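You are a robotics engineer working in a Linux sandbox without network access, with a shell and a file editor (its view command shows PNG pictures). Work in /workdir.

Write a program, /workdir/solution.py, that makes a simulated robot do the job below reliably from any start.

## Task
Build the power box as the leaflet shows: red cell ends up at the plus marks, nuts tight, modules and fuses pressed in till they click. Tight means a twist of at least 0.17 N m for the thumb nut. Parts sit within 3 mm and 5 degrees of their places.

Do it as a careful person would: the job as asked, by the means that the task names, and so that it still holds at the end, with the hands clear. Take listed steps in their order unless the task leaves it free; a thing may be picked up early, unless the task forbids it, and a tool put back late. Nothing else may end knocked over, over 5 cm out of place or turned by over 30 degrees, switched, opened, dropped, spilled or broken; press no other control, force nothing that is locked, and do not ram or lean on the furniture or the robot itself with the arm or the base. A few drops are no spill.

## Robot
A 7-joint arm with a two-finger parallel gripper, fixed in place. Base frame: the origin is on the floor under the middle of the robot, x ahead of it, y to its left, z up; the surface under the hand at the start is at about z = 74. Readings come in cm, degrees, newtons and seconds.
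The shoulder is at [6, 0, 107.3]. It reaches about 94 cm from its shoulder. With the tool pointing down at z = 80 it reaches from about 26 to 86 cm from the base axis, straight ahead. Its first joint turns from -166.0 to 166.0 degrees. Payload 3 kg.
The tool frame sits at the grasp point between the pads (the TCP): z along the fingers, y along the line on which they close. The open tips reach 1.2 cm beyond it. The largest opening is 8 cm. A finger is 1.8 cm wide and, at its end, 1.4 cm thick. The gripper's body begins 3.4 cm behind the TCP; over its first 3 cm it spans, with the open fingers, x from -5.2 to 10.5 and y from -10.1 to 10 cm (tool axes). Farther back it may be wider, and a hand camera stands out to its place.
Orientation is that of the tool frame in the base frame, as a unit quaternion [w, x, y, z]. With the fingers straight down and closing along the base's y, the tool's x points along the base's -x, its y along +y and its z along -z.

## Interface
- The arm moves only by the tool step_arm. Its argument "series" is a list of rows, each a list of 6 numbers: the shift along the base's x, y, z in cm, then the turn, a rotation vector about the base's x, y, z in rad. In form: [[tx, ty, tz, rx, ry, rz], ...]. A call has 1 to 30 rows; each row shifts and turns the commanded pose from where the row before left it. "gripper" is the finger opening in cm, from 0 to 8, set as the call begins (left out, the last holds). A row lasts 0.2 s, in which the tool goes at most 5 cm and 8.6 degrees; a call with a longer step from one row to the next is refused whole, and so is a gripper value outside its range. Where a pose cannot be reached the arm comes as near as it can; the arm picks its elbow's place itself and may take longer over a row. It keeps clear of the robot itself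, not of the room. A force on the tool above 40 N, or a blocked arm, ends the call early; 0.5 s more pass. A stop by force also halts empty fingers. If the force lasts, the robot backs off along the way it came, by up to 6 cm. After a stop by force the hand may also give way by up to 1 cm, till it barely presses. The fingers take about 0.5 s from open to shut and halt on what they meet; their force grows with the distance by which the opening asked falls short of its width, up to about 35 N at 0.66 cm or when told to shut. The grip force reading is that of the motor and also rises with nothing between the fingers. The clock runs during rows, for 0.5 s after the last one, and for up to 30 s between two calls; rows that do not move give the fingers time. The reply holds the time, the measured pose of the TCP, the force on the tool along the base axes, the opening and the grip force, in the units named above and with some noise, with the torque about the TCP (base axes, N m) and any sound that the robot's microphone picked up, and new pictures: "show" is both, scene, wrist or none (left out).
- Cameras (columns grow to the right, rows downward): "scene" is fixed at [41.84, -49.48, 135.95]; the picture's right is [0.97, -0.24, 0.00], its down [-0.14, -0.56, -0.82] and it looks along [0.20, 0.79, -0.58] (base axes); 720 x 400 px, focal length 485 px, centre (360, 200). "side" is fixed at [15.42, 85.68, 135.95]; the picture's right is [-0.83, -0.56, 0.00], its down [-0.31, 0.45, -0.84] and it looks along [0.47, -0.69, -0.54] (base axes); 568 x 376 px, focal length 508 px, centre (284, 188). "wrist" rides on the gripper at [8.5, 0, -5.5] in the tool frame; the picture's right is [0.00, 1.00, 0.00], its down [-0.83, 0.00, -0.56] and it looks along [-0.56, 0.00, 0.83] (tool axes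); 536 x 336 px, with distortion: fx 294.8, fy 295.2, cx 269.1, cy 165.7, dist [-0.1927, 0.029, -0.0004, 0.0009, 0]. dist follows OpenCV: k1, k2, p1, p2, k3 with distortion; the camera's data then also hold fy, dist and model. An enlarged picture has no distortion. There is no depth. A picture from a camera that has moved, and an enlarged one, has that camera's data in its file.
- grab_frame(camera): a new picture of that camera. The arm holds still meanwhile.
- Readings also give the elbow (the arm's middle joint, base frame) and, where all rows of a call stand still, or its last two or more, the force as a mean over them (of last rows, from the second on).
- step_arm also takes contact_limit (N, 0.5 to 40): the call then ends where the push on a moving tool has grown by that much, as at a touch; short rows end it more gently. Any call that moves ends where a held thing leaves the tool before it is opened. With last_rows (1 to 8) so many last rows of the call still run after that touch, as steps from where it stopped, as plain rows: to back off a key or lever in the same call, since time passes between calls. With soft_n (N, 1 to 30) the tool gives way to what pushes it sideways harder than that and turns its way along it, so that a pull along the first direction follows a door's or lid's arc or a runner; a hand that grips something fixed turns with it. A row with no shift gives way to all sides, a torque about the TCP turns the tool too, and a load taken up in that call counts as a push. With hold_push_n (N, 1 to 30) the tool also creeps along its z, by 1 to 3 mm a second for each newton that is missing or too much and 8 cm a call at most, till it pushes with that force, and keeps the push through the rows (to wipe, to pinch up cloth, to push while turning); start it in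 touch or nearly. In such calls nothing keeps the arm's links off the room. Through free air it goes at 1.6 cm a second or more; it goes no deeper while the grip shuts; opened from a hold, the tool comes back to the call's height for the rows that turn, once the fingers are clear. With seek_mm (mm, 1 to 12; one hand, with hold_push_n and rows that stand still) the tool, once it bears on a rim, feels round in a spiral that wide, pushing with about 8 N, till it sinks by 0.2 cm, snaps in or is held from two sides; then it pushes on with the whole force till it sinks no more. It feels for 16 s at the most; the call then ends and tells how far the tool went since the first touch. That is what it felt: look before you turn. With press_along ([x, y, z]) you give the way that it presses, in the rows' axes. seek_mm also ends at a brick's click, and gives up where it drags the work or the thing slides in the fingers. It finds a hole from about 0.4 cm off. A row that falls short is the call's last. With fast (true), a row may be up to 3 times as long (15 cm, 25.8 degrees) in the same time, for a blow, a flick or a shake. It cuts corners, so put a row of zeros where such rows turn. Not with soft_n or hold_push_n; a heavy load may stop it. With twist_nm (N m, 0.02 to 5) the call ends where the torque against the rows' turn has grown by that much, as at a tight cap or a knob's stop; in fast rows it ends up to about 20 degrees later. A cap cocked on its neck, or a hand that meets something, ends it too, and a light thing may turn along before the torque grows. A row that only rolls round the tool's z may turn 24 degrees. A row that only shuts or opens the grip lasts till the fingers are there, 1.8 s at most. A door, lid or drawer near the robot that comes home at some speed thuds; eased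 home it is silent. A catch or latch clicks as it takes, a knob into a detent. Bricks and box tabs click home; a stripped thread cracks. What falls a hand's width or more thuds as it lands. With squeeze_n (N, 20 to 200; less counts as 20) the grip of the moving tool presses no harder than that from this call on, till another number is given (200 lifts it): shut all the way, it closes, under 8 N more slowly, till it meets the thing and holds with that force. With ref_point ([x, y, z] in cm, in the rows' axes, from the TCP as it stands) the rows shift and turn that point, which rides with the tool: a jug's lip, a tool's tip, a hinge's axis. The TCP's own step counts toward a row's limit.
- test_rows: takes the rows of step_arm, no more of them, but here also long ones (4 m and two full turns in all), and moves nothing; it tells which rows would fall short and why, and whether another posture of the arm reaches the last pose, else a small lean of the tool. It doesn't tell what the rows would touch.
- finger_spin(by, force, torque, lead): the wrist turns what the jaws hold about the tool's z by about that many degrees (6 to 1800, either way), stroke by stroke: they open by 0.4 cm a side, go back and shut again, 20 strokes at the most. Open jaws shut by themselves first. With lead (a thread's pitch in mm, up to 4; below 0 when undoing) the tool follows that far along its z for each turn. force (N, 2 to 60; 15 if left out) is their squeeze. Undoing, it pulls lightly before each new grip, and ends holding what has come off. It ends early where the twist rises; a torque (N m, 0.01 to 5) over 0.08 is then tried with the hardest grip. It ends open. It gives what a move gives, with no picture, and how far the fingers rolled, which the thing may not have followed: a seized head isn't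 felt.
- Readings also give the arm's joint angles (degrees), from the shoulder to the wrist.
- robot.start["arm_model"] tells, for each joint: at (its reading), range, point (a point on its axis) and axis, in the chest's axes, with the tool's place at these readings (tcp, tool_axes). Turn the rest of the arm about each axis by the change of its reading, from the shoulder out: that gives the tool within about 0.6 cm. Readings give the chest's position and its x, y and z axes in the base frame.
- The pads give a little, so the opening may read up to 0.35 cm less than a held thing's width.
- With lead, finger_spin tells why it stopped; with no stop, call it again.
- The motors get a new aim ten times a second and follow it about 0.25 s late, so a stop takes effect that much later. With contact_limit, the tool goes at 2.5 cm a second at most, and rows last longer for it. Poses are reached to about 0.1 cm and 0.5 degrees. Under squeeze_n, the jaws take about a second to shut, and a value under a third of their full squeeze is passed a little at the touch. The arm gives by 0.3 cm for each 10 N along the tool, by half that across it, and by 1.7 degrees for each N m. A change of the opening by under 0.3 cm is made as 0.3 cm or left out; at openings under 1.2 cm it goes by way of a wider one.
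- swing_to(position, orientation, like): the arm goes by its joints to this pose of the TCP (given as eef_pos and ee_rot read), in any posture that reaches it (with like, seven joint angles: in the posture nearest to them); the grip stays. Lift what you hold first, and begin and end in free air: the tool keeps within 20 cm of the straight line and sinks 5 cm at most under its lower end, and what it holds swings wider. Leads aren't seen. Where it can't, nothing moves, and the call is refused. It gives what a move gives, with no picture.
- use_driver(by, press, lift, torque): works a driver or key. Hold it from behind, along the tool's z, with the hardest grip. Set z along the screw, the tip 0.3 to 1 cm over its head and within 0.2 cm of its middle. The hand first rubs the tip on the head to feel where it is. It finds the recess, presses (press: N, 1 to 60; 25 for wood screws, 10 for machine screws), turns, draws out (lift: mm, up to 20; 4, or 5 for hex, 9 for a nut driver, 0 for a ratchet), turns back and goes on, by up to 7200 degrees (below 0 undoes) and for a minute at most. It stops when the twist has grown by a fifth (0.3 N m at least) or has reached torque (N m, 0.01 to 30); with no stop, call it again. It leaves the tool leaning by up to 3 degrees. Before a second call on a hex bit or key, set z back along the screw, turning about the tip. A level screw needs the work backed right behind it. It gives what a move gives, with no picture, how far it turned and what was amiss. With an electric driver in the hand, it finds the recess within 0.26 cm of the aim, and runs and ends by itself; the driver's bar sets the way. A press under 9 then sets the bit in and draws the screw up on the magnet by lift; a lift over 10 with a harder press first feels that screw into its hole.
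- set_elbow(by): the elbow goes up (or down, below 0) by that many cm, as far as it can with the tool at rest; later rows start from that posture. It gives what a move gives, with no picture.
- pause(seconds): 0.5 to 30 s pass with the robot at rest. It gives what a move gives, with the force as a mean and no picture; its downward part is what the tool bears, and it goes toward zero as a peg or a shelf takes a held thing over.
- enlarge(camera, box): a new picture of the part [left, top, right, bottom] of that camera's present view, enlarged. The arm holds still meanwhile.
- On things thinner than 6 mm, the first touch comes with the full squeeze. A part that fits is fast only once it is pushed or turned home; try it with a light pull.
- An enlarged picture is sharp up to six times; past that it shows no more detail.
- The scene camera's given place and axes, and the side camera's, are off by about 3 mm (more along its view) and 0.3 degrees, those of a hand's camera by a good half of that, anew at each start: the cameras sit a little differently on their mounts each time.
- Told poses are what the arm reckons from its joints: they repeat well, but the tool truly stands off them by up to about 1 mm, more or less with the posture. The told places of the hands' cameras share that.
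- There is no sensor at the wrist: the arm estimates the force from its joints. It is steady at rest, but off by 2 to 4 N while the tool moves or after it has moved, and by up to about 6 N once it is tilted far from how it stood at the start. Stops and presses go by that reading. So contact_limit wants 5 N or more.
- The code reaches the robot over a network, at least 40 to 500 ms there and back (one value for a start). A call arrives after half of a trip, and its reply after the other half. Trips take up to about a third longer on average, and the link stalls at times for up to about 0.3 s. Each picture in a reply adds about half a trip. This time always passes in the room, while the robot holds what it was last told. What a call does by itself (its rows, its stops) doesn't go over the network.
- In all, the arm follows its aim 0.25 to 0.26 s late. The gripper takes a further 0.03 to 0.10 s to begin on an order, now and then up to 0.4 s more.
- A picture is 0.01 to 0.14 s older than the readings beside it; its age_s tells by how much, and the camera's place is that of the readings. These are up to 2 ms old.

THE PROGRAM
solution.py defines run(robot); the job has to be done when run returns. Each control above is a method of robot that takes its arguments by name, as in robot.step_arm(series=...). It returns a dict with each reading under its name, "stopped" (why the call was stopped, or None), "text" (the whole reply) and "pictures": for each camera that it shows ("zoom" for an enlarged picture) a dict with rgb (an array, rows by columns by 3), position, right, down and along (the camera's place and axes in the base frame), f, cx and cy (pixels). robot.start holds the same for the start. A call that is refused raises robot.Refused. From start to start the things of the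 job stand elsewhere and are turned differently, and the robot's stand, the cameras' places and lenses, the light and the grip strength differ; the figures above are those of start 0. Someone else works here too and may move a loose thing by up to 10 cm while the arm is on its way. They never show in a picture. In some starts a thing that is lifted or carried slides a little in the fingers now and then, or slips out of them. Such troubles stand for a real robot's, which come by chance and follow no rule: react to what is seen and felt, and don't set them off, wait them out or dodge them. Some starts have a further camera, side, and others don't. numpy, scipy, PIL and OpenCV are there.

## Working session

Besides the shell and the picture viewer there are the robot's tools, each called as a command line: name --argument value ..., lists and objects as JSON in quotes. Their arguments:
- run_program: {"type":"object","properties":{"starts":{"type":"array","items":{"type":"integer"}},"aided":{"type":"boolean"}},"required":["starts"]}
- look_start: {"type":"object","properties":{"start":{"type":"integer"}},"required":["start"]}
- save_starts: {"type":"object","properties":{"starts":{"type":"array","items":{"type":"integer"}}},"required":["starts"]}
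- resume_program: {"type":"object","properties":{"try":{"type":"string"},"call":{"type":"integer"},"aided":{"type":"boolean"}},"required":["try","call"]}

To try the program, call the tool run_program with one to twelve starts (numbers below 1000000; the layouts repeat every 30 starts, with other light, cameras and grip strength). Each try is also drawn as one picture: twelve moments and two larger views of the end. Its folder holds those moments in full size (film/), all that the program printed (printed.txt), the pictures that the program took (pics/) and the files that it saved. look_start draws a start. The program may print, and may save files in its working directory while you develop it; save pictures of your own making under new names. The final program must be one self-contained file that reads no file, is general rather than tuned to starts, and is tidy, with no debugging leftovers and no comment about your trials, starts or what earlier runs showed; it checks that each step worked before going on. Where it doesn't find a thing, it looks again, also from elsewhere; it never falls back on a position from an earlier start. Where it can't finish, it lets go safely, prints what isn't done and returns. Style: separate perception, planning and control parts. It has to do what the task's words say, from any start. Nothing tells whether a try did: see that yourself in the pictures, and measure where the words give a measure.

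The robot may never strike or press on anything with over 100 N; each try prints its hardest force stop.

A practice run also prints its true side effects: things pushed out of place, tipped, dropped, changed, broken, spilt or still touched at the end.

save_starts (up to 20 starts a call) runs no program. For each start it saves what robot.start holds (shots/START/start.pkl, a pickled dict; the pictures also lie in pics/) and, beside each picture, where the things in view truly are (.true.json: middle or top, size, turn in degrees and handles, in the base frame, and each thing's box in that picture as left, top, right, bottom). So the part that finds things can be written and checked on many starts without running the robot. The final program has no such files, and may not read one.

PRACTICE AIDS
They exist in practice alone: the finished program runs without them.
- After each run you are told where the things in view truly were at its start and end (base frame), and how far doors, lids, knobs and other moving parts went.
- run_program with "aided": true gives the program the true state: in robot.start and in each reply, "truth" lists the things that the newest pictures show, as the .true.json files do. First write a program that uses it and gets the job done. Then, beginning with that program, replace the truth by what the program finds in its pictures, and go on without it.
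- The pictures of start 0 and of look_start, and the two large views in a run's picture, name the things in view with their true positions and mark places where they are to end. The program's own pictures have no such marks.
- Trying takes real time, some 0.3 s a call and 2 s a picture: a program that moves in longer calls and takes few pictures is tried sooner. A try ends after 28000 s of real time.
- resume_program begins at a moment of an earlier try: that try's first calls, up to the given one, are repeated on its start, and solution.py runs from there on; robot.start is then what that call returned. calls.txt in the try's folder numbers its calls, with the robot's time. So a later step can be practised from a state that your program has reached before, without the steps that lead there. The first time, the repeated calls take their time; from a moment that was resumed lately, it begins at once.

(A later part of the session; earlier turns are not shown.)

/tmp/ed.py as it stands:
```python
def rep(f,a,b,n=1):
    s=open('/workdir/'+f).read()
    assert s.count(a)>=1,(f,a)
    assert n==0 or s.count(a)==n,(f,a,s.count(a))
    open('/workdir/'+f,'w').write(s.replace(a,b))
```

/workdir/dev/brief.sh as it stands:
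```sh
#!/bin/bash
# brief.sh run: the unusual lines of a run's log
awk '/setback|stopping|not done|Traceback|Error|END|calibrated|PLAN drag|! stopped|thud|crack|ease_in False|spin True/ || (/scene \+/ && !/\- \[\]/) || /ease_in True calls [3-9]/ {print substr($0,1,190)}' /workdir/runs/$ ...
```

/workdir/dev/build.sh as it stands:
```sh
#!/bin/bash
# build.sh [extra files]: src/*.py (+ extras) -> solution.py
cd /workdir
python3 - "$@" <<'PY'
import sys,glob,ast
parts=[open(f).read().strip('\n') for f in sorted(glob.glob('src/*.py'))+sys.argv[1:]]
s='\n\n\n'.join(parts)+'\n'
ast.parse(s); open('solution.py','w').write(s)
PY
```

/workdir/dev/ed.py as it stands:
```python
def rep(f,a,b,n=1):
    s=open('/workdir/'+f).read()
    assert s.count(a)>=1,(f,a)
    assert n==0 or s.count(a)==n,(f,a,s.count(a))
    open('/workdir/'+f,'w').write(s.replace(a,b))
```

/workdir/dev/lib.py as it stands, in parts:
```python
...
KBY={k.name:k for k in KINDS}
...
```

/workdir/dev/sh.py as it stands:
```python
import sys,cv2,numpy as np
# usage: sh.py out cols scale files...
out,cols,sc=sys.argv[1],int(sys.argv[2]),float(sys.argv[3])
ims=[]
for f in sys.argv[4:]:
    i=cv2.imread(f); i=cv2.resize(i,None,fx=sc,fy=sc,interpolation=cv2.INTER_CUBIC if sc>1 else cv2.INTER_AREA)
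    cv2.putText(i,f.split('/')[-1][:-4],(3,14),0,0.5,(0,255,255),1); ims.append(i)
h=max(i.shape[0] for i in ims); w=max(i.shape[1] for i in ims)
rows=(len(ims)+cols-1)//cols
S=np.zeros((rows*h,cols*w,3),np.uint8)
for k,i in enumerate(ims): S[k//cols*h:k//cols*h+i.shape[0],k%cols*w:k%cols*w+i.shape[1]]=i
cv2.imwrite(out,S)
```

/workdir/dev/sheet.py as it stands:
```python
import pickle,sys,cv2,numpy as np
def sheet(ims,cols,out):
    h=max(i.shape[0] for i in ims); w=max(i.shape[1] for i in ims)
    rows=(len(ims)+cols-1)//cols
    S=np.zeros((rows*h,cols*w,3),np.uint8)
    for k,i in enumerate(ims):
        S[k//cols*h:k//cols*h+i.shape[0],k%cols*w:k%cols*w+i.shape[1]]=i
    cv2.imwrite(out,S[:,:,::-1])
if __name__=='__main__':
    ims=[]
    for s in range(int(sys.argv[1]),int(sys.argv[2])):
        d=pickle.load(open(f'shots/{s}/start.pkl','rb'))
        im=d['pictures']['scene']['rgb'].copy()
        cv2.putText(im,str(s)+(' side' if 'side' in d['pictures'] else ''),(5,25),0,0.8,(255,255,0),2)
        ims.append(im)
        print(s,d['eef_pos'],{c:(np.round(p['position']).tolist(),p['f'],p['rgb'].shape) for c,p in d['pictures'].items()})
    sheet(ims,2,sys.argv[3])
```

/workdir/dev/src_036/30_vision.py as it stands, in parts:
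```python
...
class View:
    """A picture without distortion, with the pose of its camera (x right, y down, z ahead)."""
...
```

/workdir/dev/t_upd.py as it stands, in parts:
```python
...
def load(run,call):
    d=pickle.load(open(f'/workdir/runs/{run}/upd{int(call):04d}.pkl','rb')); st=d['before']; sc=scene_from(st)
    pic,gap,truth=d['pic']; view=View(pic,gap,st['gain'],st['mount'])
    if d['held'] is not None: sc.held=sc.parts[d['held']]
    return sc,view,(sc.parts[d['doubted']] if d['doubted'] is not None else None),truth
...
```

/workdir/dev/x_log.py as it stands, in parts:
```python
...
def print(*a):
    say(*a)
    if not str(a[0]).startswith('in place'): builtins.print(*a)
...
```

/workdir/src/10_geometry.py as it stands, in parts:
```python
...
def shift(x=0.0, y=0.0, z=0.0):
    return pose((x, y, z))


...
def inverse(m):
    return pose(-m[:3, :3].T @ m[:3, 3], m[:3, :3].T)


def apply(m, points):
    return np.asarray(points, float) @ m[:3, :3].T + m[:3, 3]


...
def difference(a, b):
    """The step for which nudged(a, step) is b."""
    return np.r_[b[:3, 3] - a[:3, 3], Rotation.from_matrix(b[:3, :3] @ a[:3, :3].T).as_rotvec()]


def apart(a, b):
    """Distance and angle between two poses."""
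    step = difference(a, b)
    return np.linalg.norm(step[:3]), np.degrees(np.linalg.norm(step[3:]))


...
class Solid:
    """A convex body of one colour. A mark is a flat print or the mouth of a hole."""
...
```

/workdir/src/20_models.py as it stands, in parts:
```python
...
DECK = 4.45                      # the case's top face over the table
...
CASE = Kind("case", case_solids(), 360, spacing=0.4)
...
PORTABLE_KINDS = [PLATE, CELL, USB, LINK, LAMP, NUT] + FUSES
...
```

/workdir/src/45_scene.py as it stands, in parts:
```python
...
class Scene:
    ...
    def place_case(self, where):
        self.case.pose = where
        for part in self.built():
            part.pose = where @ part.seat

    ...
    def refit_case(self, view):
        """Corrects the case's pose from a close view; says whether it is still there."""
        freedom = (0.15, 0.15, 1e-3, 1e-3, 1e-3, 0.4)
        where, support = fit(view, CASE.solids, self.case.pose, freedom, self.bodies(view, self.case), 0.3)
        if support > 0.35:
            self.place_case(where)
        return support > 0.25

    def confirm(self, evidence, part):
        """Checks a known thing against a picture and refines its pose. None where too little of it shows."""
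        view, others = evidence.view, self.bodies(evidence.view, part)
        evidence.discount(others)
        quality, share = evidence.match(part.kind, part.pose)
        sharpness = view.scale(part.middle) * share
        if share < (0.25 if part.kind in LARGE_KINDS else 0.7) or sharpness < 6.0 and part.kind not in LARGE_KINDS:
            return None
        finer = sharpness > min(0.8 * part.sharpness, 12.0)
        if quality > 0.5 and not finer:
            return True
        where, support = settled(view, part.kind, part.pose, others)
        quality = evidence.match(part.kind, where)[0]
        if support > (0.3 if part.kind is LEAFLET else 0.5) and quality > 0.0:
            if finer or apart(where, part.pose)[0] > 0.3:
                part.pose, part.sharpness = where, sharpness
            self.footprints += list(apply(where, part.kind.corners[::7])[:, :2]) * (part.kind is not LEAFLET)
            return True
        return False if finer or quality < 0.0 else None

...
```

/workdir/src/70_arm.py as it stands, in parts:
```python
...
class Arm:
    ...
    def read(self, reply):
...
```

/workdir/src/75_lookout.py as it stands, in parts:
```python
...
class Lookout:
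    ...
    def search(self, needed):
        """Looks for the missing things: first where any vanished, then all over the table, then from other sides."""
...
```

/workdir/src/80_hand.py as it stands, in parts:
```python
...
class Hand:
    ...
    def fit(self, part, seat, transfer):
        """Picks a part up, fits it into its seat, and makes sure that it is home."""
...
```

run_program --starts '[9,11,13,14]' --aided true

```text
start 9: the program ran to its end; ended at 1109 s after 441 calls; force stops 0; side effects: none; picture: runs/037_start9/film.png
truly, at the start (base frame, cm): 
truly, at the end (base frame, cm): power box case middle [66.6, 15.3, 79.8], turned -129.0 degrees; battery cell middle [70.2, 23.4, 79.0], turned -5.0 degrees; battery cell middle [73.8, 20.5, 79.0], turned -95.0 degrees; battery cell middle [66.6, 19.1, 79.0], turned 133.0 degrees; battery cell middle [70.2, 16.2, 79.0], turned -34.0 degrees; copper link middle [72.0, 22.0, 83.1], turned 52.0 degrees; copper link middle [68.5, 17.6, 83.1], turned 51.0 degrees; clamp plate middle [70.3, 19.8, 84.3], turned -128.0 degrees; thumb nut middle [68.5, 17.6, 85.6], turned -99.0 degrees; thumb nut middle [72.0, 21.9, 85.6], turned -53.0 degrees; yellow fuse middle [62.1, 15.3, 78.2], turned 51.0 degrees; green fuse middle [59.9, 12.5, 78.2], turned -129.0 degrees; orange fuse middle [57.7, 9.8, 78.2], turned 52.0 degrees; usb module middle [66.6, 10.5, 77.5], turned -128.0 degrees; lamp module middle [63.2, 6.3, 77.5], turned 19.0 degrees; fuse holder middle [63.0, -8.5, 75.1], turned -90.0 degrees
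setback: the fingers did not close on the yellow fuse as they should
the power box is built

start 11: the program ran to its end; ended at 1072 s after 412 calls; force stops 0; side effects: none; picture: runs/037_start11/film.png
truly, at the start (base frame, cm): power box case middle [68.1, -13.1, 79.8], turned -92.0 degrees; battery cell middle [66.6, 4.0, 77.5], turned -8.0 degrees; battery cell middle [79.4, -3.4, 77.5], turned -92.0 degrees; battery cell middle [60.9, 8.2, 75.6], turned 5.0 degrees; battery cell middle [74.6, 11.1, 77.5], turned 30.0 degrees; copper link middle [83.8, 4.5, 74.6], turned 107.0 degrees; copper link middle [80.6, 16.7, 74.6], turned -16.0 degrees; clamp plate middle [48.1, -14.5, 74.5], turned -5.0 degrees; thumb nut middle [57.0, -7.9, 74.8], turned 167.0 degrees; thumb nut middle [52.6, 2.6, 74.8], turned -84.0 degrees; yellow fuse middle [54.7, -38.2, 74.4], turned 91.0 degrees; green fuse middle [70.1, -45.1, 74.4], turned -68.0 degrees; orange fuse middle [49.9, -31.8, 74.4], turned 143.0 degrees; usb module middle [77.4, -39.5, 76.0], turned 3.0 degrees; lamp module middle [71.0, -31.1, 76.0], turned -153.0 degrees
truly, at the end (base frame, cm): power box case middle [68.1, -13.1, 79.8], turned -92.0 degrees; battery cell middle [66.0, -4.5, 79.0], turned -11.0 degrees; battery cell middle [70.7, -4.6, 79.0], turned -94.0 degrees; battery cell middle [65.9, -10.1, 79.0], turned -137.0 degrees; battery cell middle [70.5, -10.2, 79.0], turned 12.0 degrees; copper link middle [68.3, -4.6, 83.1], turned 88.0 degrees; copper link middle [68.2, -10.0, 83.1], turned -91.0 degrees; clamp plate middle [68.3, -7.4, 84.3], turned 89.0 degrees; thumb nut middle [68.4, -4.5, 85.6], turned 36.0 degrees; thumb nut middle [68.2, -10.1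, 85.6], turned 151.0 degrees; yellow fuse middle [64.4, -15.8, 78.2], turned -92.0 degrees; green fuse middle [64.3, -19.3, 78.2], turned -92.0 degrees; orange fuse middle [64.2, -22.8, 78.2], turned -92.0 degrees; usb module middle [70.9, -16.9, 77.5], turned -94.0 degrees; lamp module middle [70.7, -22.3, 77.5], turned -140.0 degrees; fuse holder middle [63.0, -38.5, 75.1], turned -90.0 degrees
the power box is built

start 13: the program ran to its end; ended at 1109 s after 462 calls; force stops 0; side effects: none; picture: runs/037_start13/film.png
truly, at the start (base frame, cm): power box case middle [69.0, 17.7, 79.8], turned 1.0 degrees; battery cell middle [57.6, 39.5, 77.5], turned -30.0 degrees; battery cell middle [67.6, 35.2, 75.6], turned 81.0 degrees; battery cell middle [66.3, 46.4, 75.6], turned 161.0 degrees; battery cell middle [80.5, 42.0, 77.5], turned -23.0 degrees; copper link middle [40.4, 36.3, 74.6], turned -172.0 degrees; copper link middle [64.3, 54.6, 74.6], turned -151.0 degrees; clamp plate middle [72.6, -19.9, 74.5], turned -90.0 degrees; thumb nut middle [63.7, 29.4, 74.8], turned -35.0 degrees; thumb nut middle [50.4, 12.0, 74.8], turned -180.0 degrees; yellow fuse middle [75.2, -7.0, 74.4], turned -67.0 degrees; green fuse middle [69.5, -3.7, 74.4], turned -84.0 degrees; orange fuse middle [70.9, 2.9, 74.4], turned -160.0 degrees; usb module middle [89.4, -10.0, 76.0], turned 22.0 degrees; lamp module middle [77.7, 1.2, 76.0], turned 114.0 degrees; fuse holder middle [63.0, -3.5, 75.1], turned -90.0 degrees
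truly, at the end (base frame, cm): power box case middle [68.9, 17.7, 79.8], turned 0.0 degrees; battery cell middle [60.4, 15.4, 79.0], turned -45.0 degrees; battery cell middle [60.4, 20.0, 79.0], turned 60.0 degrees; battery cell middle [65.9, 15.5, 79.0], turned 91.0 degrees; battery cell middle [65.9, 20.0, 79.0], turned -112.0 degrees; copper link middle [60.3, 17.6, 83.1], turned -179.0 degrees; copper link middle [65.8, 17.6, 83.1], turned -179.0 degrees; clamp plate middle [63.1, 17.7, 84.3], turned -179.0 degrees; thumb nut middle [60.3, 17.7, 85.6], turned -120.0 degrees; thumb nut middle [65.9, 17.7, 85.6], turned -154.0 degrees; yellow fuse middle [71.7, 14.2, 78.2], turned 0.0 degrees; green fuse middle [75.2, 14.2, 78.2], turned 0.0 degrees; orange fuse middle [78.7, 14.3, 78.2], turned 0.0 degrees; usb module middle [72.6, 20.7, 77.5], turned 0.0 degrees; lamp module middle [78.0, 20.8, 77.5], turned 129.0 degrees; power box leaflet middle [96.5, 18.5, 87.3], turned -87.0 degrees
setback: the copper link slipped out of the fingers
the power box is built

start 14: the program ran to its end; ended at 1476 s after 522 calls; force stops 0; side effects: none; picture: runs/037_start14/film.png
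truly, at the start (base frame, cm): 
truly, at the end (base frame, cm): power box case middle [70.5, 5.1, 79.8], turned -89.0 degrees; battery cell middle [68.1, 13.7, 79.0], turned 10.0 degrees; battery cell middle [68.2, 8.1, 79.0], turned 171.0 degrees; battery cell middle [72.7, 13.8, 79.0], turned -117.0 degrees; battery cell middle [72.8, 8.2, 79.0], turned -17.0 degrees; copper link middle [70.5, 8.1, 83.1], turned -90.0 degrees; copper link middle [70.4, 13.7, 83.1], turned 91.0 degrees; clamp plate middle [70.4, 10.9, 84.3], turned -89.0 degrees; thumb nut middle [70.3, 13.7, 85.6], turned -100.0 degrees; thumb nut middle [70.5, 8.1, 85.6], turned -172.0 degrees; yellow fuse middle [67.1, 2.3, 78.2], turned -89.0 degrees; green fuse middle [67.2, -1.2, 78.2], turned 91.0 degrees; orange fuse middle [67.2, -4.7, 78.2], turned 91.0 degrees; usb module middle [73.6, 1.5, 77.6], turned -88.0 degrees; lamp module middle [73.7, -3.9, 77.5], turned 16.0 degrees; fuse holder middle [63.0, -18.5, 75.1], turned -90.0 degrees
setback: the green fuse is not where it was
setback: the green fuse met something above the table
the power box is built
```

```bash
cd /workdir && for s in 9 11 13 14; do echo == $s; dev/brief.sh 037_start$s; grep -c snap runs/037_start$s/log.txt; grep "press" runs/037_start$s/log.txt | tr '\n' ' '; echo; done
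```

```text
== 9
[11 15s] calibrated [(-8.6, 2.3), (-3.0, -2.3)] table 74.05 [-0.16, -0.19, 0.08, -0.25, 0.17, 0.01] sup 0.88 
[146 294s]    ! stopped in row 3: it sank and bears again, or is held from two sides; the commanded pose is now the measured one
[146 294s]  ease_in True calls 3 [-0.04, -0.06, -0.01] [0.5, 0.9, -0.5]
[180 502s]  spin True ['fingers rolled: 394.0', 'stopped: the twist at the wrist rose to the torque asked for'] [71.95, 21.97, 86.22] [-0.6, 0.7, -1.9]
[198 682s]  spin True ['fingers rolled: 374.0', 'stopped: the twist at the wrist rose to the torque asked for'] [68.44, 17.66, 86.27] [-2.0, 0.6, -1.6]
[330 907s] setback: the fingers did not close on the yellow fuse as they should
[441 1109s] END real 1109 cpu 38
5
[229 728s]  press 0.04 clicks 1 [259 777s]  press 0.06 clicks 1 [301 855s]  press 0.08 clicks 1 [395 1022s]  press 0.01 clicks 1 [440 1108s]  press -0.03 clicks 1 
== 11
[11 15s] calibrated [(-8.6, 2.3), (-3.0, -2.3)] table 74.02 [-0.1, 0.03, -0.11, -0.03, -0.11, -0.02] sup 0.87 true-est [0.02, -0.03, 0.0] tilt 0/0 dyaw 0
[116 213s]    ! stopped in row 3: it sank and bears again, or is held from two sides; the commanded pose is now the measured one
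[116 213s]  ease_in True calls 3 [0.06, -0.03, -0.02] [-0.6, 0.3, 1.7]
[167 498s]  spin True ['fingers rolled: 134.0', 'stopped: the twist at the wrist rose to the torque asked for'] [68.16, -4.38, 86.55] [-0.4, 1.2, -1.3]
[185 686s]  spin True ['fingers rolled: 447.0', 'stopped: the twist at the wrist rose to the torque asked for'] [68.21, -10.14, 86.48] [-0.4, 0.2, -0.4]
[412 1072s] END real 1124 cpu 33
5
[216 732s]  press 0.08 clicks 1 [246 779s]  press 0.11 clicks 1 [306 884s]  press 0.01 clicks 1 [349 966s]  press 0.01 clicks 1 [411 1071s]  press 0.03 clicks 1 
== 13
[11 14s] calibrated [(-8.6, 2.3), (-3.0, -2.3)] table 74.07 [0.05, -0.1, -0.53, -0.05, -0.11, 0.05] sup 0.87 true-est [0.01, -0.02, -0.04] tilt 0/0 dyaw 1
[23 36s]  scene + [('clamp plate', [73.0, -20.0, 75.0]), ('leaflet', [95.0, 19.0, 87.0])] - [('leaflet', [95.0, 19.0, 87.0])]
[132 252s]    ! stopped in row 3: it sank and bears again, or is held from two sides; the commanded pose is now the measured one
[132 252s]  ease_in True calls 3 [-0.0, -0.07, -0.01] [-0.1, 0.6, 0.0]
[145 271s]    ! stopped in row 6: the held thing left the tool; the commanded pose is now the measured one
[145 271s] setback: the copper link slipped out of the fingers
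[161 304s]    ! stopped in row 3: it sank and bears again, or is held from two sides; the commanded pose is now the measured one
[161 304s]  ease_in True calls 3 [-0.13, -0.07, -0.02] [0.0, 0.6, -0.4]
[196 531s]  spin True ['fingers rolled: 473.0', 'stopped: the twist at the wrist rose to the torque asked for'] [60.31, 17.61, 86.24] [0.2, 0.7, -0.9]
[215 714s]  spin True ['fingers rolled: 330.0', 'stopped: the twist at the wrist rose to the torque asked for'] [65.95, 17.71, 86.75] [0.9, 0.0, -2.1]
[462 1109s] END real 1144 cpu 42
5
[246 759s]  press 0.07 clicks 1 [296 832s]  press 0.06 clicks 1 [377 964s]  press 0.0 clicks 1 [419 1034s]  press 0.0 clicks 1 [461 1108s]  press 0.06 clicks 1 
== 14
[11 21s] calibrated [(-8.6, 2.3), (-3.0, -2.3)] table 73.99 [0.02, 0.01, 0.06, -0.13, -0.12, 0.2] sup 0.9 
[19 40s]  scene + [('fuse holder', [63.0, -19.0, 75.0]), ('clamp plate', [48.0, -18.0, 74.0]), ('orange fuse', [57.0, -10.0, 74.0]), ('copper link', [49.0, -1.0, 75.0])] - [('fuse holder', [
[163 384s]    ! stopped in row 3: it sank and bears again, or is held from two sides; the commanded pose is now the measured one
[163 384s]  ease_in True calls 3 [0.01, -0.03, -0.04] [-1.6, 1.5, 1.3]
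[182 586s]  spin True ['fingers rolled: 385.0', 'stopped: the twist at the wrist rose to the torque asked for'] [70.36, 13.71, 85.97] [1.0, 1.5, 0.2]
[200 778s]  spin True ['fingers rolled: 369.0', 'stopped: the twist at the wrist rose to the torque asked for'] [70.44, 8.11, 85.99] [0.3, 0.5, -0.3]
[448 1294s]  scene + [] - [('green fuse', [64.0, -32.0, 74.0])]
[448 1294s] setback: the green fuse is not where it was
[465 1337s] setback: the green fuse met something above the table
[522 1476s] END real 1467 cpu 41
5
[233 838s]  press 0.03 clicks 1 [263 897s]  press 0.12 clicks 1 [361 1107s]  press -0.02 clicks 1 [441 1278s]  press -0.03 clicks 1 [521 1474s]  press -0.02 clicks 1 
```

View /workdir/runs/037_start14/film.png

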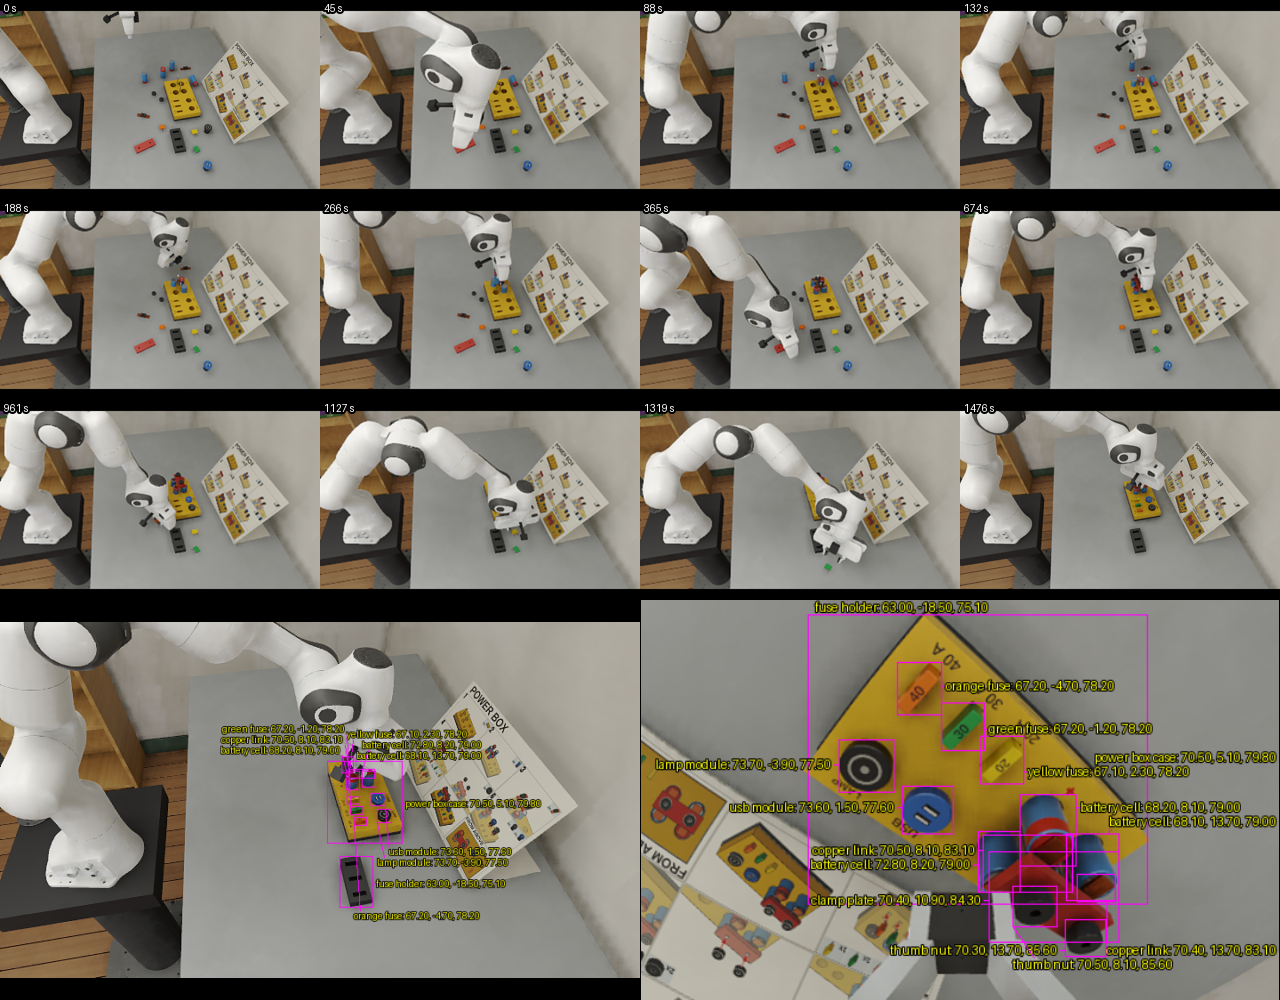

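```bash
cd /workdir && awk '/^\[3[0-4][0-9] /' runs/037_start9/log.txt | cut -c1-200; echo; awk '/^\[4[4-8][0-9] /' runs/037_start14/log.txt | cut -c1-200; grep "fingers r" runs/037_start*/log.txt | grep -v spin | awk '{print $1,$NF}' | sed 's#runs/037_##; s#/log.txt:\[[0-9]*##' | tr '\n' ' '
```

```text
[300 854s]    ! heard: snap
[301 855s]  press 0.08 clicks 1
[301 855s] in place: the orange fuse
[305 858s] PLAN yellow fuse [47.9, -1.4, 74.5] stage [49.0, 2.0] yaw -64>26 pitch -0>0 w 3.4 open 5.4 level 3 true-est [0.02, -0.03, -0.1] tilt 90/90 dyaw 0
[308 868s]  hover corr [0.09, 0.05] [np.float64(1.0)] true-est [0.05, -0.11, -0.1] tilt 90/90 dyaw 0
[311 873s]  gap 3.3 [-0.4, 1.6, -1.0]
[314 877s]  hold: nominal true-est [-0.04, -0.04, 0.04] tilt 90/90 dyaw 0
[314 877s]     tight [-0.07, 0.01, 0.05] [-0.2, -0.0, 0.1] sup 1.0 true-est [0.03, -0.05, -0.01] tilt 90/90 dyaw 0
[316 881s]  release: tool-goal [0.05, -0.06, -0.03, 0.15, 0.05, -0.11] [-1.6, -0.3, 1.4]
[323 889s] PLAN yellow fuse [50.0, -0.0, 74.5] stage [50.0, 2.0] yaw -243>-225 pitch 30>-60 w 2.9 open 4.9 level 6 true-est [0.02, 0.01, -0.1] tilt 90/90 dyaw 0
[326 900s]  hover corr [0.17, 0.0] [np.float64(1.0)] true-est [-0.11, 0.12, -0.1] tilt 90/90 dyaw 0
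[330 907s] setback: the fingers did not close on the yellow fuse as they should
[333 913s]  scene + [('yellow fuse', [47.0, 9.0, 75.0])] - []
[336 916s] PLAN yellow fuse [46.5, 8.9, 74.5] stage [46.0, 12.0] yaw 26>-4 pitch 6>6 w 3.4 open 5.4 level 3 true-est [0.06, 0.03, -0.1] tilt 90/90 dyaw 0
[339 924s]  hover corr [0.05, 0.05] [np.float64(1.0)] true-est [0.07, -0.02, -0.1] tilt 90/90 dyaw 0
[342 930s]  gap 3.3 [-0.7, -0.3, -0.3]
[345 932s]  hold: nominal true-est [-0.05, -0.02, 0.01] tilt 90/90 dyaw 0
[345 932s]     tight [0.01, 0.0, 0.03] [0.2, 0.1, -0.1] sup 0.99 true-est [-0.06, -0.02, -0.02] tilt 90/90 dyaw 0
[347 936s]  release: tool-goal [0.06, 0.02, -0.05, -0.19, 0.15, -0.1] [0.6, 0.3, 1.2]

[441 1278s]  press -0.03 clicks 1
[441 1278s] in place: the yellow fuse
[445 1282s] PLAN green fuse [64.1, -32.1, 74.4] stage [62.0, -32.0] yaw -133>-105 pitch 30>-60 w 2.9 open 4.9 level 5 true-est [-0.01, -0.05, -0.04] tilt 90/90 dyaw 0
[448 1294s]  scene + [] - [('green fuse', [64.0, -32.0, 74.0])]
[448 1294s]        green fuse [63.2, -33.2, 74.4] 0 sup 0.5
[448 1294s] setback: the green fuse is not where it was
[451 1301s]  scene + [('green fuse', [64.0, -32.0, 74.0])] - []
[454 1305s] PLAN green fuse [64.1, -32.1, 74.4] stage [62.0, -32.0] yaw -133>-105 pitch 30>-60 w 2.9 open 4.9 level 5 true-est [-0.01, 0.0, -0.04] tilt 90/90 dyaw 0
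[457 1319s]  hover corr [0.32, 0.42] [np.float64(0.51)] true-est [-0.24, -0.22, -0.04] tilt 90/90 dyaw 0
[460 1326s]  gap 2.76 [-0.9, 1.2, 1.7]
[462 1331s]  hold: nominal true-est [-0.22, -0.04, 0.42] tilt 1/0 dyaw 1
[462 1331s]     tight [0.07, -0.04, 0.06] [-0.1, -0.2, -0.3] sup 0.45 true-est [-0.3, -0.0, 0.37] tilt 1/0 dyaw 1
[465 1337s] setback: the green fuse met something above the table
[472 1362s]  hold: nominal true-est [-0.38, 0.1, 0.27] tilt 90/90 dyaw 0
[472 1362s]     tight [-0.04, -0.01, -0.01] [-0.0, 0.1, -0.1] sup 0.48 true-est [-0.34, 0.11, 0.28] tilt 90/90 dyaw 0
[474 1367s]  release: tool-goal [0.06, 0.01, 0.04, -0.23, -0.14, -0.14] [0.1, 1.1, 3.8]
[481 1378s] PLAN green fuse [56.4, 6.2, 74.4] stage [56.0, 8.0] yaw 32>-225 pitch 30>-60 w 2.9 open 4.9 level 7 true-est [-0.05, 0.08, -0.04] tilt 90/90 dyaw 0
[484 1390s]  hover corr [0.09, 0.33] [np.float64(1.0)] true-est [0.03, 0.07, -0.04] tilt 90/90 dyaw 0
[487 1397s]  gap 2.8 [0.3, 0.7, 0.7]
start11 900.0 start11 900.0 start11 391.0 start11 134.0 start11 900.0 start11 900.0 start11 447.0 start13 900.0 start13 900.0 start13 473.0 start13 900.0 start13 900.0 start13 330.0 start14 900.0 start14 900.0 start14 385.0 start14 900.0 start14 900.0 start14 369.0 start9 900.0 start9 900.0 start9 394.0 start9 900.0 start9 900.0 start9 374.0 
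```

```bash
cd /workdir && ls runs/037_start14/v04[4-7]* runs/037_start9/v03[23]*; awk '/^\[1[4-7][0-9] /' runs/037_start11/log.txt | cut -c1-200; cat dev/t_upd.py
```

```text
runs/037_start14/v0448_scene.jpg
runs/037_start14/v0451_scene.jpg
runs/037_start14/v0462_hold.jpg
runs/037_start14/v0472_hold.jpg
runs/037_start9/v0333_scene.jpg
[141 260s]  hover corr [0.03, 0.02] [np.float64(1.0)] true-est [0.04, 0.03, -0.02] tilt 0/0 dyaw -0
[144 266s]  gap 3.51 [-1.3, 0.2, -0.4]
[146 271s]  hold: nominal true-est [-0.02, -0.0, 0.02] tilt 1/0 dyaw 1
[146 271s]     tight [-0.03, -0.0, 0.03] [0.1, 0.1, -0.1] sup 1.0 true-est [0.02, 0.0, -0.01] tilt 1/0 dyaw 0
[146 271s]    case [-0.0, 0.03, -0.01] sup 1.0 true-est [0.01, 0.03, 0.0] tilt 0/0 dyaw 0
[147 274s]  ease_in True calls 1 [0.05, -0.06, -0.05] [-1.3, 0.4, 4.6]
[150 276s]    case [0.01, 0.02, 0.02] sup 1.0 true-est [0.0, 0.01, 0.0] tilt 0/0 dyaw 0
[150 276s]  inspect [-0.05, 0.0] sup 0.96 true-est [0.02, -0.01, 0.03] tilt 0/0 dyaw 0
[150 276s] in place: the clamp plate
[154 280s] PLAN thumb nut [57.0, -7.9, 74.9] HOME yaw -15>-17 pitch -0>-0 w 2.45 open 4.45 level 14 true-est [0.01, -0.02, -0.07] tilt 0/0 dyaw 0
[157 288s]  hover corr [0.06, 0.0] [np.float64(0.96), np.float64(0.0), np.float64(0.0)] true-est [0.07, -0.01, -0.07] tilt 0/0 dyaw 0
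[160 294s]  gap 2.34 [-0.4, 1.1, 1.2]
[162 297s]  hold: nominal true-est [-0.12, 0.03, 0.02] tilt 0/0 dyaw 0
[162 297s]     tight [-0.03, -0.01, 0.02] [-0.0, -0.0, -0.0] sup 0.91 true-est [-0.08, 0.04, 0.01] tilt 0/0 dyaw 0
[162 297s]    case [-0.04, 0.04, 0.02] sup 0.89 true-est [0.04, -0.02, 0.0] tilt 0/0 dyaw 0
[163 299s]  ease_in True calls 1 [0.0, -0.02, -0.02] [-0.9, 0.8, 0.9]
[164 357s]    ! fingers rolled: 900.0
[165 416s]    ! fingers rolled: 900.0
[166 454s]    ! fingers rolled: 391.0
[167 498s]    ! fingers rolled: 134.0
[167 498s]  spin True ['fingers rolled: 134.0', 'stopped: the twist at the wrist rose to the torque asked for'] [68.16, -4.38, 86.55] [-0.4, 1.2, -1.3]
[169 499s]    case [0.04, -0.03, 0.03] sup 0.92 true-est [0.0, 0.0, 0.0] tilt 0/0 dyaw 0
[169 499s]  inspect [-0.06, 0.0] sup 0.96 true-est [-0.03, 0.04, -0.02] tilt 0/0 dyaw 0
[169 499s] in place: a thumb nut
[173 505s] PLAN thumb nut [52.6, 2.6, 74.9] HOME yaw 15>-2 pitch -0>0 w 2.45 open 4.45 level 14 true-est [0.03, -0.02, -0.07] tilt 0/0 dyaw 0
[176 513s]  hover corr [0.04, 0.0] [np.float64(1.0)] true-est [0.06, 0.01, -0.07] tilt 0/0 dyaw 0
[179 518s]  gap 2.3 [-1.5, 0.4, 2.2]
exec(open('/workdir/dev/lib.py').read())
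# t_upd.py run call...: replays scene updates
def load(run,call):
    d=pickle.load(open(f'/workdir/runs/{run}/upd{int(call):04d}.pkl','rb')); st=d['before']; sc=scene_from(st)
    pic,gap,truth=d['pic']; view=View(pic,gap,st['gain'],st['mount'])
    if d['held'] is not None: sc.held=sc.parts[d['held']]
    return sc,view,(sc.parts[d['doubted']] if d['doubted'] is not None else None),truth
if __name__=='__main__':
  ims=[]
  for a in sys.argv[1:]:
    run,call=a.split(':'); sc,view,doubted,truth=load(run,call); before={p:p.pose for p in sc.parts}
    sc.update(view,doubted); print(a,'doubted',doubted and doubted.kind.name)
    for l in sc.log: print('   ',l[0],l[1][:3,3].round(2),round(l[1][2,2]),np.round(l[2:],2))
    im=show(view)
    for p in sc.parts: overlay(im,view,p.kind.solids,p.pose,others=sc.bodies(view,p))
    cv2.putText(im,a,(3,14),0,0.5,(255,255,0),1); ims.append(im)
    ev=Evidence(view,sc.table); m=ev.members; k=np.where(m.max(-1)>0.5,m.argmax(-1)+1,0)
    ims.append(cv2.resize(PAL[k],im.shape[1::-1],interpolation=cv2.INTER_NEAREST))
  h=max(i.shape[0] for i in ims); w=max(i.shape[1] for i in ims); cols=4; S=np.zeros((-(-len(ims)//cols)*h,cols*w,3),np.uint8)
  for k,i in enumerate(ims): S[k//cols*h:k//cols*h+i.shape[0],k%cols*w:k%cols*w+i.shape[1]]=i
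  Image.fromarray(cv2.resize(S,None,fx=.7,fy=.7,interpolation=cv2.INTER_AREA)).save('/workdir/view/a.png')
```

```bash
cd /workdir && sed -i "/for l in sc.log/d" dev/t_upd.py && python3 dev/t_upd.py 037_start14:448 037_start14:457 037_start9:326 037_start14:454 2>&1 | tail -5; cp view/a.png view/b.png; python3 dev/sh.py view/c.png 2 0.9 runs/037_start14/v0462_hold.jpg runs/037_start14/v0472_hold.jpg
```

```text
037_start14:448 doubted None
037_start14:457 doubted None
037_start9:326 doubted None
037_start14:454 doubted green fuse
```

View /workdir/view/b.png

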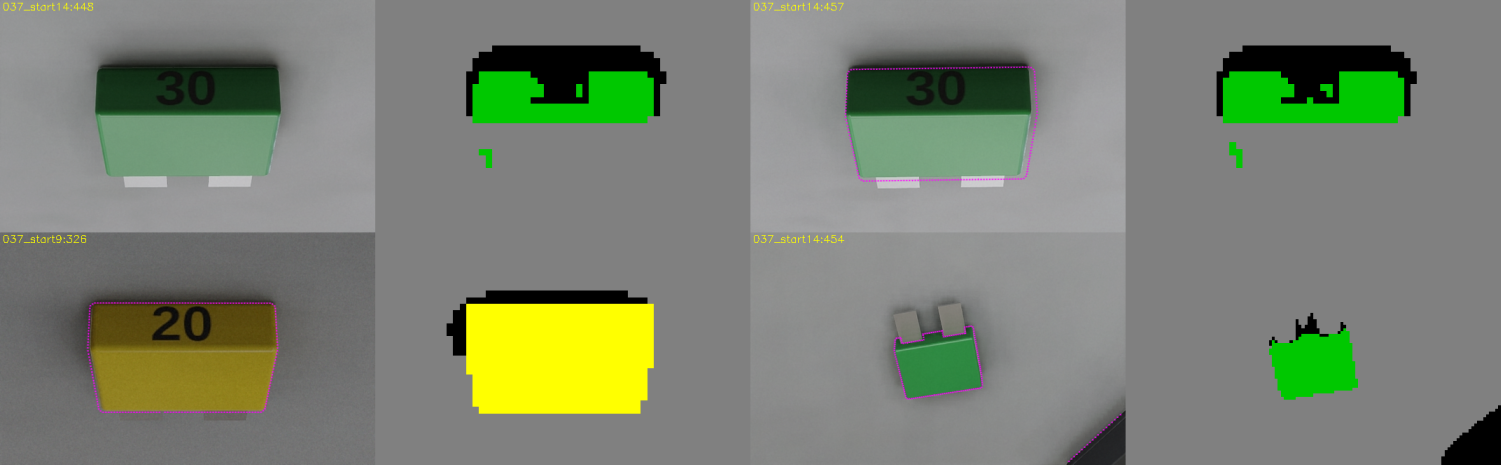

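View /workdir/view/c.png

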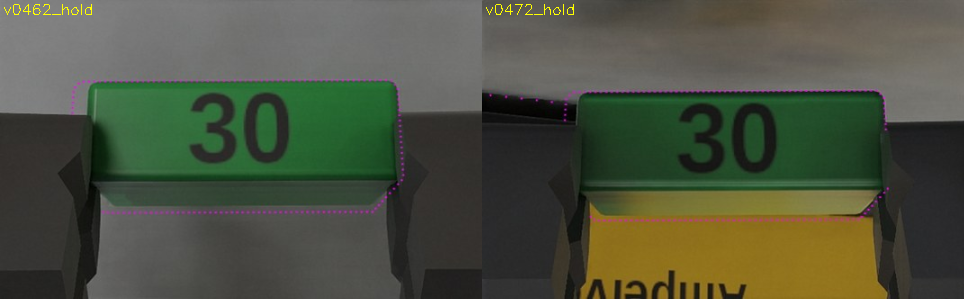

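```bash
cd /workdir && python3 - <<'EOF'
import re,glob
rows=[]
for f in sorted(glob.glob('runs/03[167]_*/printed.txt')+glob.glob('runs/02[89]_*/printed.txt')+glob.glob('runs/037_*/log.txt')):
    plan=None
    for l in open(f):
        if 'PLAN' in l: plan=l
        m=re.search(r'hover corr \[([\d.]+), ([\d.]+)\] (\[.*?\]+) true-est \[(.*?)\]',l)
        if m and plan:
            s=m.group(3).replace('np.float64','')
            try: v=eval(s)
            except: continue
            if not v: sup=None
            else: sup=v[0][2] if isinstance(v[0],list) else v[0]
            pe=re.search(r'true-est \[(.*?)\]',plan)
            rows.append((f.split('/')[1],l.split()[0],' '.join(plan.split()[3:5]),float(m.group(1)),sup,m.group(4),pe and pe.group(1)))
import numpy as np
print(len(rows), 'no fit',sum(r[4] is None for r in rows))
s=np.array([r[4] for r in rows if r[4] is not None]); print(np.histogram(s,[0,.5,.6,.7,.8,.9,1.01])[0])
for r in rows:
    if r[4] is not None and (r[4]<0.8 or r[3]>0.28): print(r)
EOF
```

```text
389 no fit 2
[  0   1   0   2   8 376]
('028_start19', '[676', 'orange fuse', 0.08, 0.78, '-0.08, -0.03, -0.15', '-0.02, 0.01, -0.15')
('031_start7', '[238', 'thumb nut', 0.36, 0.85, '-0.23, 0.38, -0.16', '0.02, 0.11, -0.16')
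('036_start8', '[381', 'orange fuse', 0.33, 0.79, '0.29, -0.28, -0.22', '-0.0, -0.11, -0.22')
('037_start14', '[457', 'green fuse', 0.32, 0.51, '-0.24, -0.22, -0.04', '-0.01, 0.0, -0.04')
```

```bash
cd /workdir && python3 - <<'EOF'
exec(open('/workdir/dev/ed.py').read())
rep('src/45_scene.py','''            if finer or apart(where, part.pose)[0] > 0.3:
''','''            glare = support < 0.7 and part.sharpness > 12.0 and part.kind in PORTABLE_KINDS
            if not glare and (finer or apart(where, part.pose)[0] > 0.3):
''')
import re,glob,numpy as np
v=[];h=[];s=[]
for f in sorted(glob.glob('runs/03[16]_*/printed.txt')+glob.glob('runs/037_*/log.txt')):
    kind=None
    for l in open(f):
        if 'PLAN' in l: kind=' '.join(l.split()[3:5])
        m=re.search(r' case \[.*?\] sup ([\d.]+)',l)
        if m: v.append((float(m.group(1)),f.split('/')[1],l.split()[0],kind,l.split('true-est')[-1].strip()[:22]))
        m=re.search(r' inspect \[(.*?)\] sup ([\d.]+)',l)
        if m: s.append((float(m.group(2)),f.split('/')[1],l.split()[0],kind,m.group(1)))
print(len(v)); [print(x) for x in sorted(v)[:10]]
print(len(s)); [print(x) for x in sorted(s)[:8]]
EOF
dev/build.sh dev/x_log.py
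```

```text
302
(0.32, '036_start12', '[222', 'lamp module', '[-0.04, -0.06, -0.09] ')
(0.32, '037_start11', '[293', 'orange fuse', '[-0.03, -0.05, 0.0] ti')
(0.4, '031_start5', '[362', 'orange fuse', '[0.05, -0.11, -0.06] t')
(0.45, '036_start10', '[252', 'lamp module', '[0.01, 0.09, -0.08] ti')
(0.46, '036_start10', '[370', 'orange fuse', '[0.09, 0.05, -0.08] ti')
(0.47, '037_start9', '[289', 'orange fuse', '[0.15, -0.17, -0.03] t')
(0.54, '031_start2', '[319', 'orange fuse', '[0.06, 0.08, -0.06] ti')
(0.54, '037_start14', '[348', 'orange fuse', '[-0.07, 0.05, 0.03] ti')
(0.56, '036_start12', '[218', 'lamp module', '[-0.04, -0.06, -0.09] ')
(0.57, '031_start7', '[424', 'orange fuse', '[-0.09, 0.26, 0.0] til')
132
(0.64, '037_start11', '[233', 'usb module', '1.2, 1.62')
(0.75, '031_start5', '[165', 'copper link', '-0.07, 0.29')
(0.76, '037_start11', '[119', 'copper link', '0.07, 0.34')
(0.78, '031_start2', '[136', 'copper link', '0.05, 0.22')
(0.78, '031_start5', '[180', 'copper link', '0.02, 0.16')
(0.79, '031_start1', '[209', 'copper link', '0.04, 0.05')
(0.79, '036_start10', '[165', 'copper link', '-0.02, 0.01')
(0.79, '036_start10', '[180', 'copper link', '-0.0, 0.18')
```

```bash
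cd /workdir && ls runs/036_start12/v02[12]* runs/037_start11/v029* runs/036_start10/v037* runs/037_start9/v028*; python3 dev/sh.py view/c.png 3 0.9 runs/036_start12/v0218_hold.jpg runs/036_start12/v0222_seated.jpg runs/037_start11/v0293_hold.jpg runs/036_start10/v0370_hold.jpg runs/037_start9/v0289_hold.jpg runs/037_start14/v0348_hold.jpg; awk '/^\[2(8[5-9]|9[0-9]) /' runs/037_start11/log.txt | cut -c1-200
```

```text
runs/036_start10/v0370_hold.jpg
runs/036_start12/v0218_hold.jpg
runs/036_start12/v0222_seated.jpg
runs/037_start11/v0293_hold.jpg
runs/037_start9/v0289_hold.jpg
[285 845s] PLAN orange fuse [46.0, -29.9, 75.7] HOME yaw 0>88 pitch -0>0 w 2.9 open 4.9 level 9 true-est [0.02, -0.09, -0.02] tilt 0/0 dyaw -0
[288 852s]  hover corr [0.04, 0.35] [np.float64(1.0)] true-est [0.04, -0.06, -0.02] tilt 0/0 dyaw 0
[291 857s]  gap 2.81 [0.0, 0.7, 1.5]
[293 861s]  hold: nominal true-est [-0.06, 0.02, 0.01] tilt 0/0 dyaw 0
[293 861s]     tight [-0.1, 0.02, 0.06] [0.1, -0.1, 0.1] sup 0.85 true-est [0.04, 0.0, -0.05] tilt 0/0 dyaw 1
[293 861s]    case [-0.1, 0.02, 0.48] sup 0.32 true-est [-0.03, -0.05, 0.0] tilt 0/0 dyaw 0
[294 864s]  ease_in True calls 1 [-0.02, -0.02, -0.02] [-3.0, -0.3, 6.2]
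```

View /workdir/view/c.png

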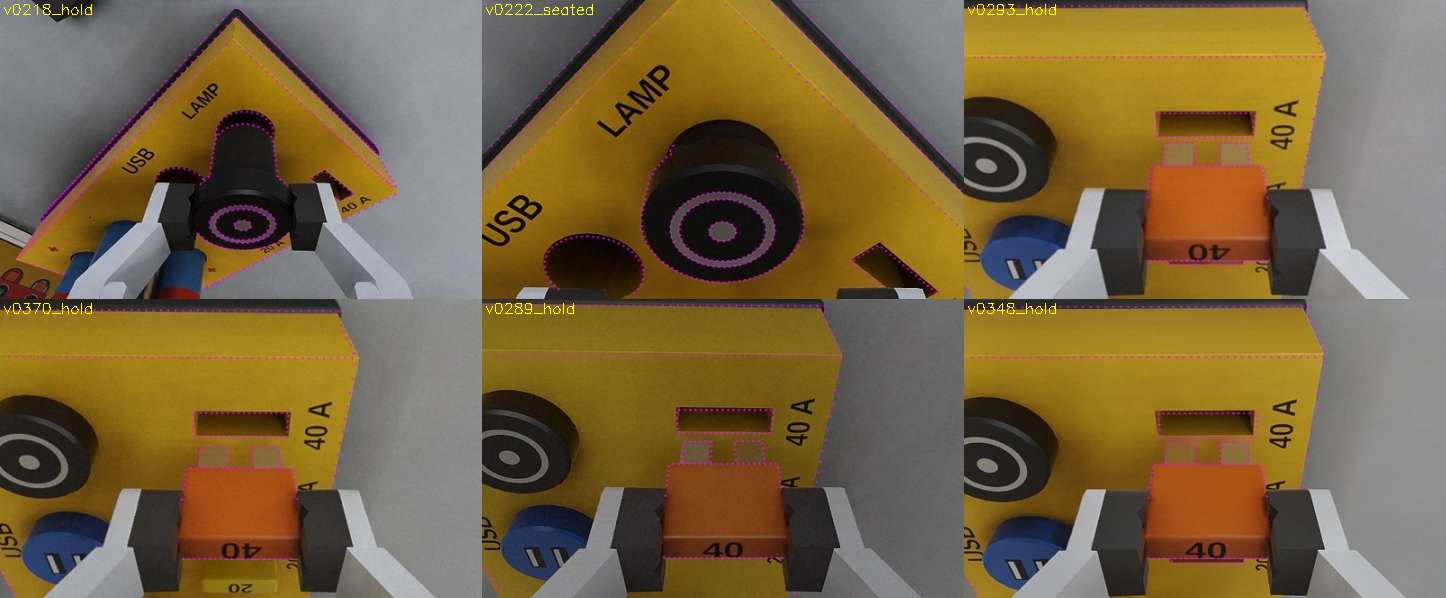

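```bash
cd /workdir && cat > dev/t_case.py <<'EOF'
exec(open('/workdir/dev/lib.py').read())
PLAIN=[Solid(s.vertices,"yellow") if s.colour=="dull yellow" else s for s in CASE.solids]
rows=[]
for f in sorted(glob.glob('/workdir/runs/03[67]_*/hold*.pkl')):
    (pic,gap,truth),exp,name,tool,gain,mount,others=pickle.load(open(f,'rb'))
    case=[w for n,w in others if n=='case']
    if not case: continue
    case=case[0]; loc=apply(inverse(case),exp[:3,3])
    if abs(loc[0])>12 or abs(loc[1])>7: continue
    view=View(pic,gap,gain,mount)
    bodies=[view.fingers,(KBY[name].solids,exp)]+[(KBY[n].solids,w) for n,w in others if n not in('case','leaflet') and np.linalg.norm(w[:2,3]-case[:2,3])<25]
    fr=(0.15,0.15,1e-3,1e-3,1e-3,0.4)
    a,sa=fit(view,CASE.solids,case,fr,bodies,0.3); b,sb=fit(view,PLAIN,case,fr,bodies,0.3)
    p=np.r_[loc[:2],DECK]
    rows.append((sa,sb,np.linalg.norm(apply(a,p)-apply(b,p)),np.linalg.norm(apply(a,p)-apply(case,p)),np.linalg.norm(apply(b,p)-apply(case,p)),np.degrees(difference(case,a)[5]),np.degrees(difference(case,b)[5]),name,f[14:-4]))
rows.sort()
for r in rows[:14]: print(np.round(r[:7],2),*r[7:])
R=np.array([r[:7] for r in rows]); print(len(R),'plain support min',np.sort(R[:,1])[:6].round(2),'diff pct',np.percentile(R[:,2],[50,90,100]).round(3))
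EOF
python3 dev/t_case.py
```

```text
[0.32 0.52 0.01 0.02 0.03 0.48 0.48] orange fuse 037_start11/hold0293
[0.46 0.65 0.   0.07 0.07 0.41 0.41] orange fuse 036_start10/hold0370
[0.47 0.67 0.   0.09 0.09 0.09 0.09] orange fuse 037_start9/hold0289
[0.54 0.49 0.14 0.14 0.1  0.3  0.28] orange fuse 037_start14/hold0348
[ 0.54  0.71  0.    0.03  0.03 -0.08 -0.09] lamp module 036_start12/hold0218
[0.55 0.6  0.   0.03 0.03 0.05 0.07] orange fuse 036_start8/hold0403
[0.61 0.64 0.   0.05 0.05 0.11 0.11] orange fuse 036_start12/hold0427
[ 0.63  0.77  0.    0.07  0.07 -0.14 -0.14] lamp module 036_start10/hold0248
[0.65 0.59 0.01 0.08 0.07 0.07 0.1 ] orange fuse 036_start0/hold0359
[0.71 0.63 0.1  0.18 0.09 0.09 0.16] usb module 036_start8/hold0267
[ 0.73  0.84  0.01  0.03  0.04 -0.04 -0.05] cell 037_start11/hold0098
[0.75 0.87 0.   0.03 0.03 0.06 0.05] lamp module 037_start9/hold0211
[ 0.75  0.69  0.02  0.06  0.04 -0.11 -0.06] orange fuse 037_start13/hold0363
[0.77 0.7  0.02 0.03 0.05 0.34 0.4 ] usb module 036_start0/hold0267
112 plain support min [0.49 0.52 0.59 0.6  0.63 0.64] diff pct [0.    0.014 0.145]
```

```bash
cd /workdir && cat > dev/t_case.py <<'EOF'
exec(open('/workdir/dev/lib.py').read())
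rows=[]; rng=np.random.default_rng(0)
for f in sorted(glob.glob('/workdir/runs/03[67]_*/hold*.pkl')):
    (pic,gap,truth),exp,name,tool,gain,mount,others=pickle.load(open(f,'rb'))
    case=[w for n,w in others if n=='case']
    if not case: continue
    case=case[0]; loc=apply(inverse(case),exp[:3,3])
    if abs(loc[0])>12 or abs(loc[1])>7: continue
    view=View(pic,gap,gain,mount)
    bodies=[view.fingers,(KBY[name].solids,exp)]+[(KBY[n].solids,w) for n,w in others if n not in('case','leaflet') and np.linalg.norm(w[:2,3]-case[:2,3])<25]
    fr=(0.15,0.15,1e-3,1e-3,1e-3,0.4); r=[]
    for within in (0.045,0.09):
        r.append(fit(view,CASE.solids,case,fr,bodies,0.3,within=within)[1])
        for d in (1.2,5):
            a=rng.random()*6.28
            r.append(fit(view,CASE.solids,shift(d*np.cos(a),d*np.sin(a))@case,fr,bodies,0.3,within=within)[1])
    rows.append(r)
R=np.array(rows)
for k in range(6): print(k,np.percentile(R[:,k],[0,2,10,50,90,98,100]).round(2))
EOF
python3 dev/t_case.py
```

```text
0 [0.32 0.49 0.75 0.98 1.   1.   1.  ]
1 [0.   0.   0.01 0.05 0.31 0.58 0.7 ]
2 [0.   0.   0.   0.02 0.13 0.29 0.39]
3 [0.5  0.54 0.75 0.99 1.   1.   1.  ]
4 [0.   0.01 0.02 0.06 0.35 0.68 0.87]
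5 [0.   0.   0.   0.02 0.09 0.36 0.63]
```

```bash
cd /workdir && python3 - <<'EOF'
exec(open('/workdir/dev/ed.py').read())
rep('src/45_scene.py','''self.bodies(view, self.case), 0.3)
        if support > 0.35:
            self.place_case(where)
        return support > 0.25''','''self.bodies(view, self.case), 0.3, within=0.09)
        if support < 0.36:
            return False
        self.place_case(where)
        return True''')
EOF
awk 'length>120 {print FILENAME":"FNR": "$0}' src/*.py; dev/build.sh dev/x_log.py
```

```text
(no output)
```

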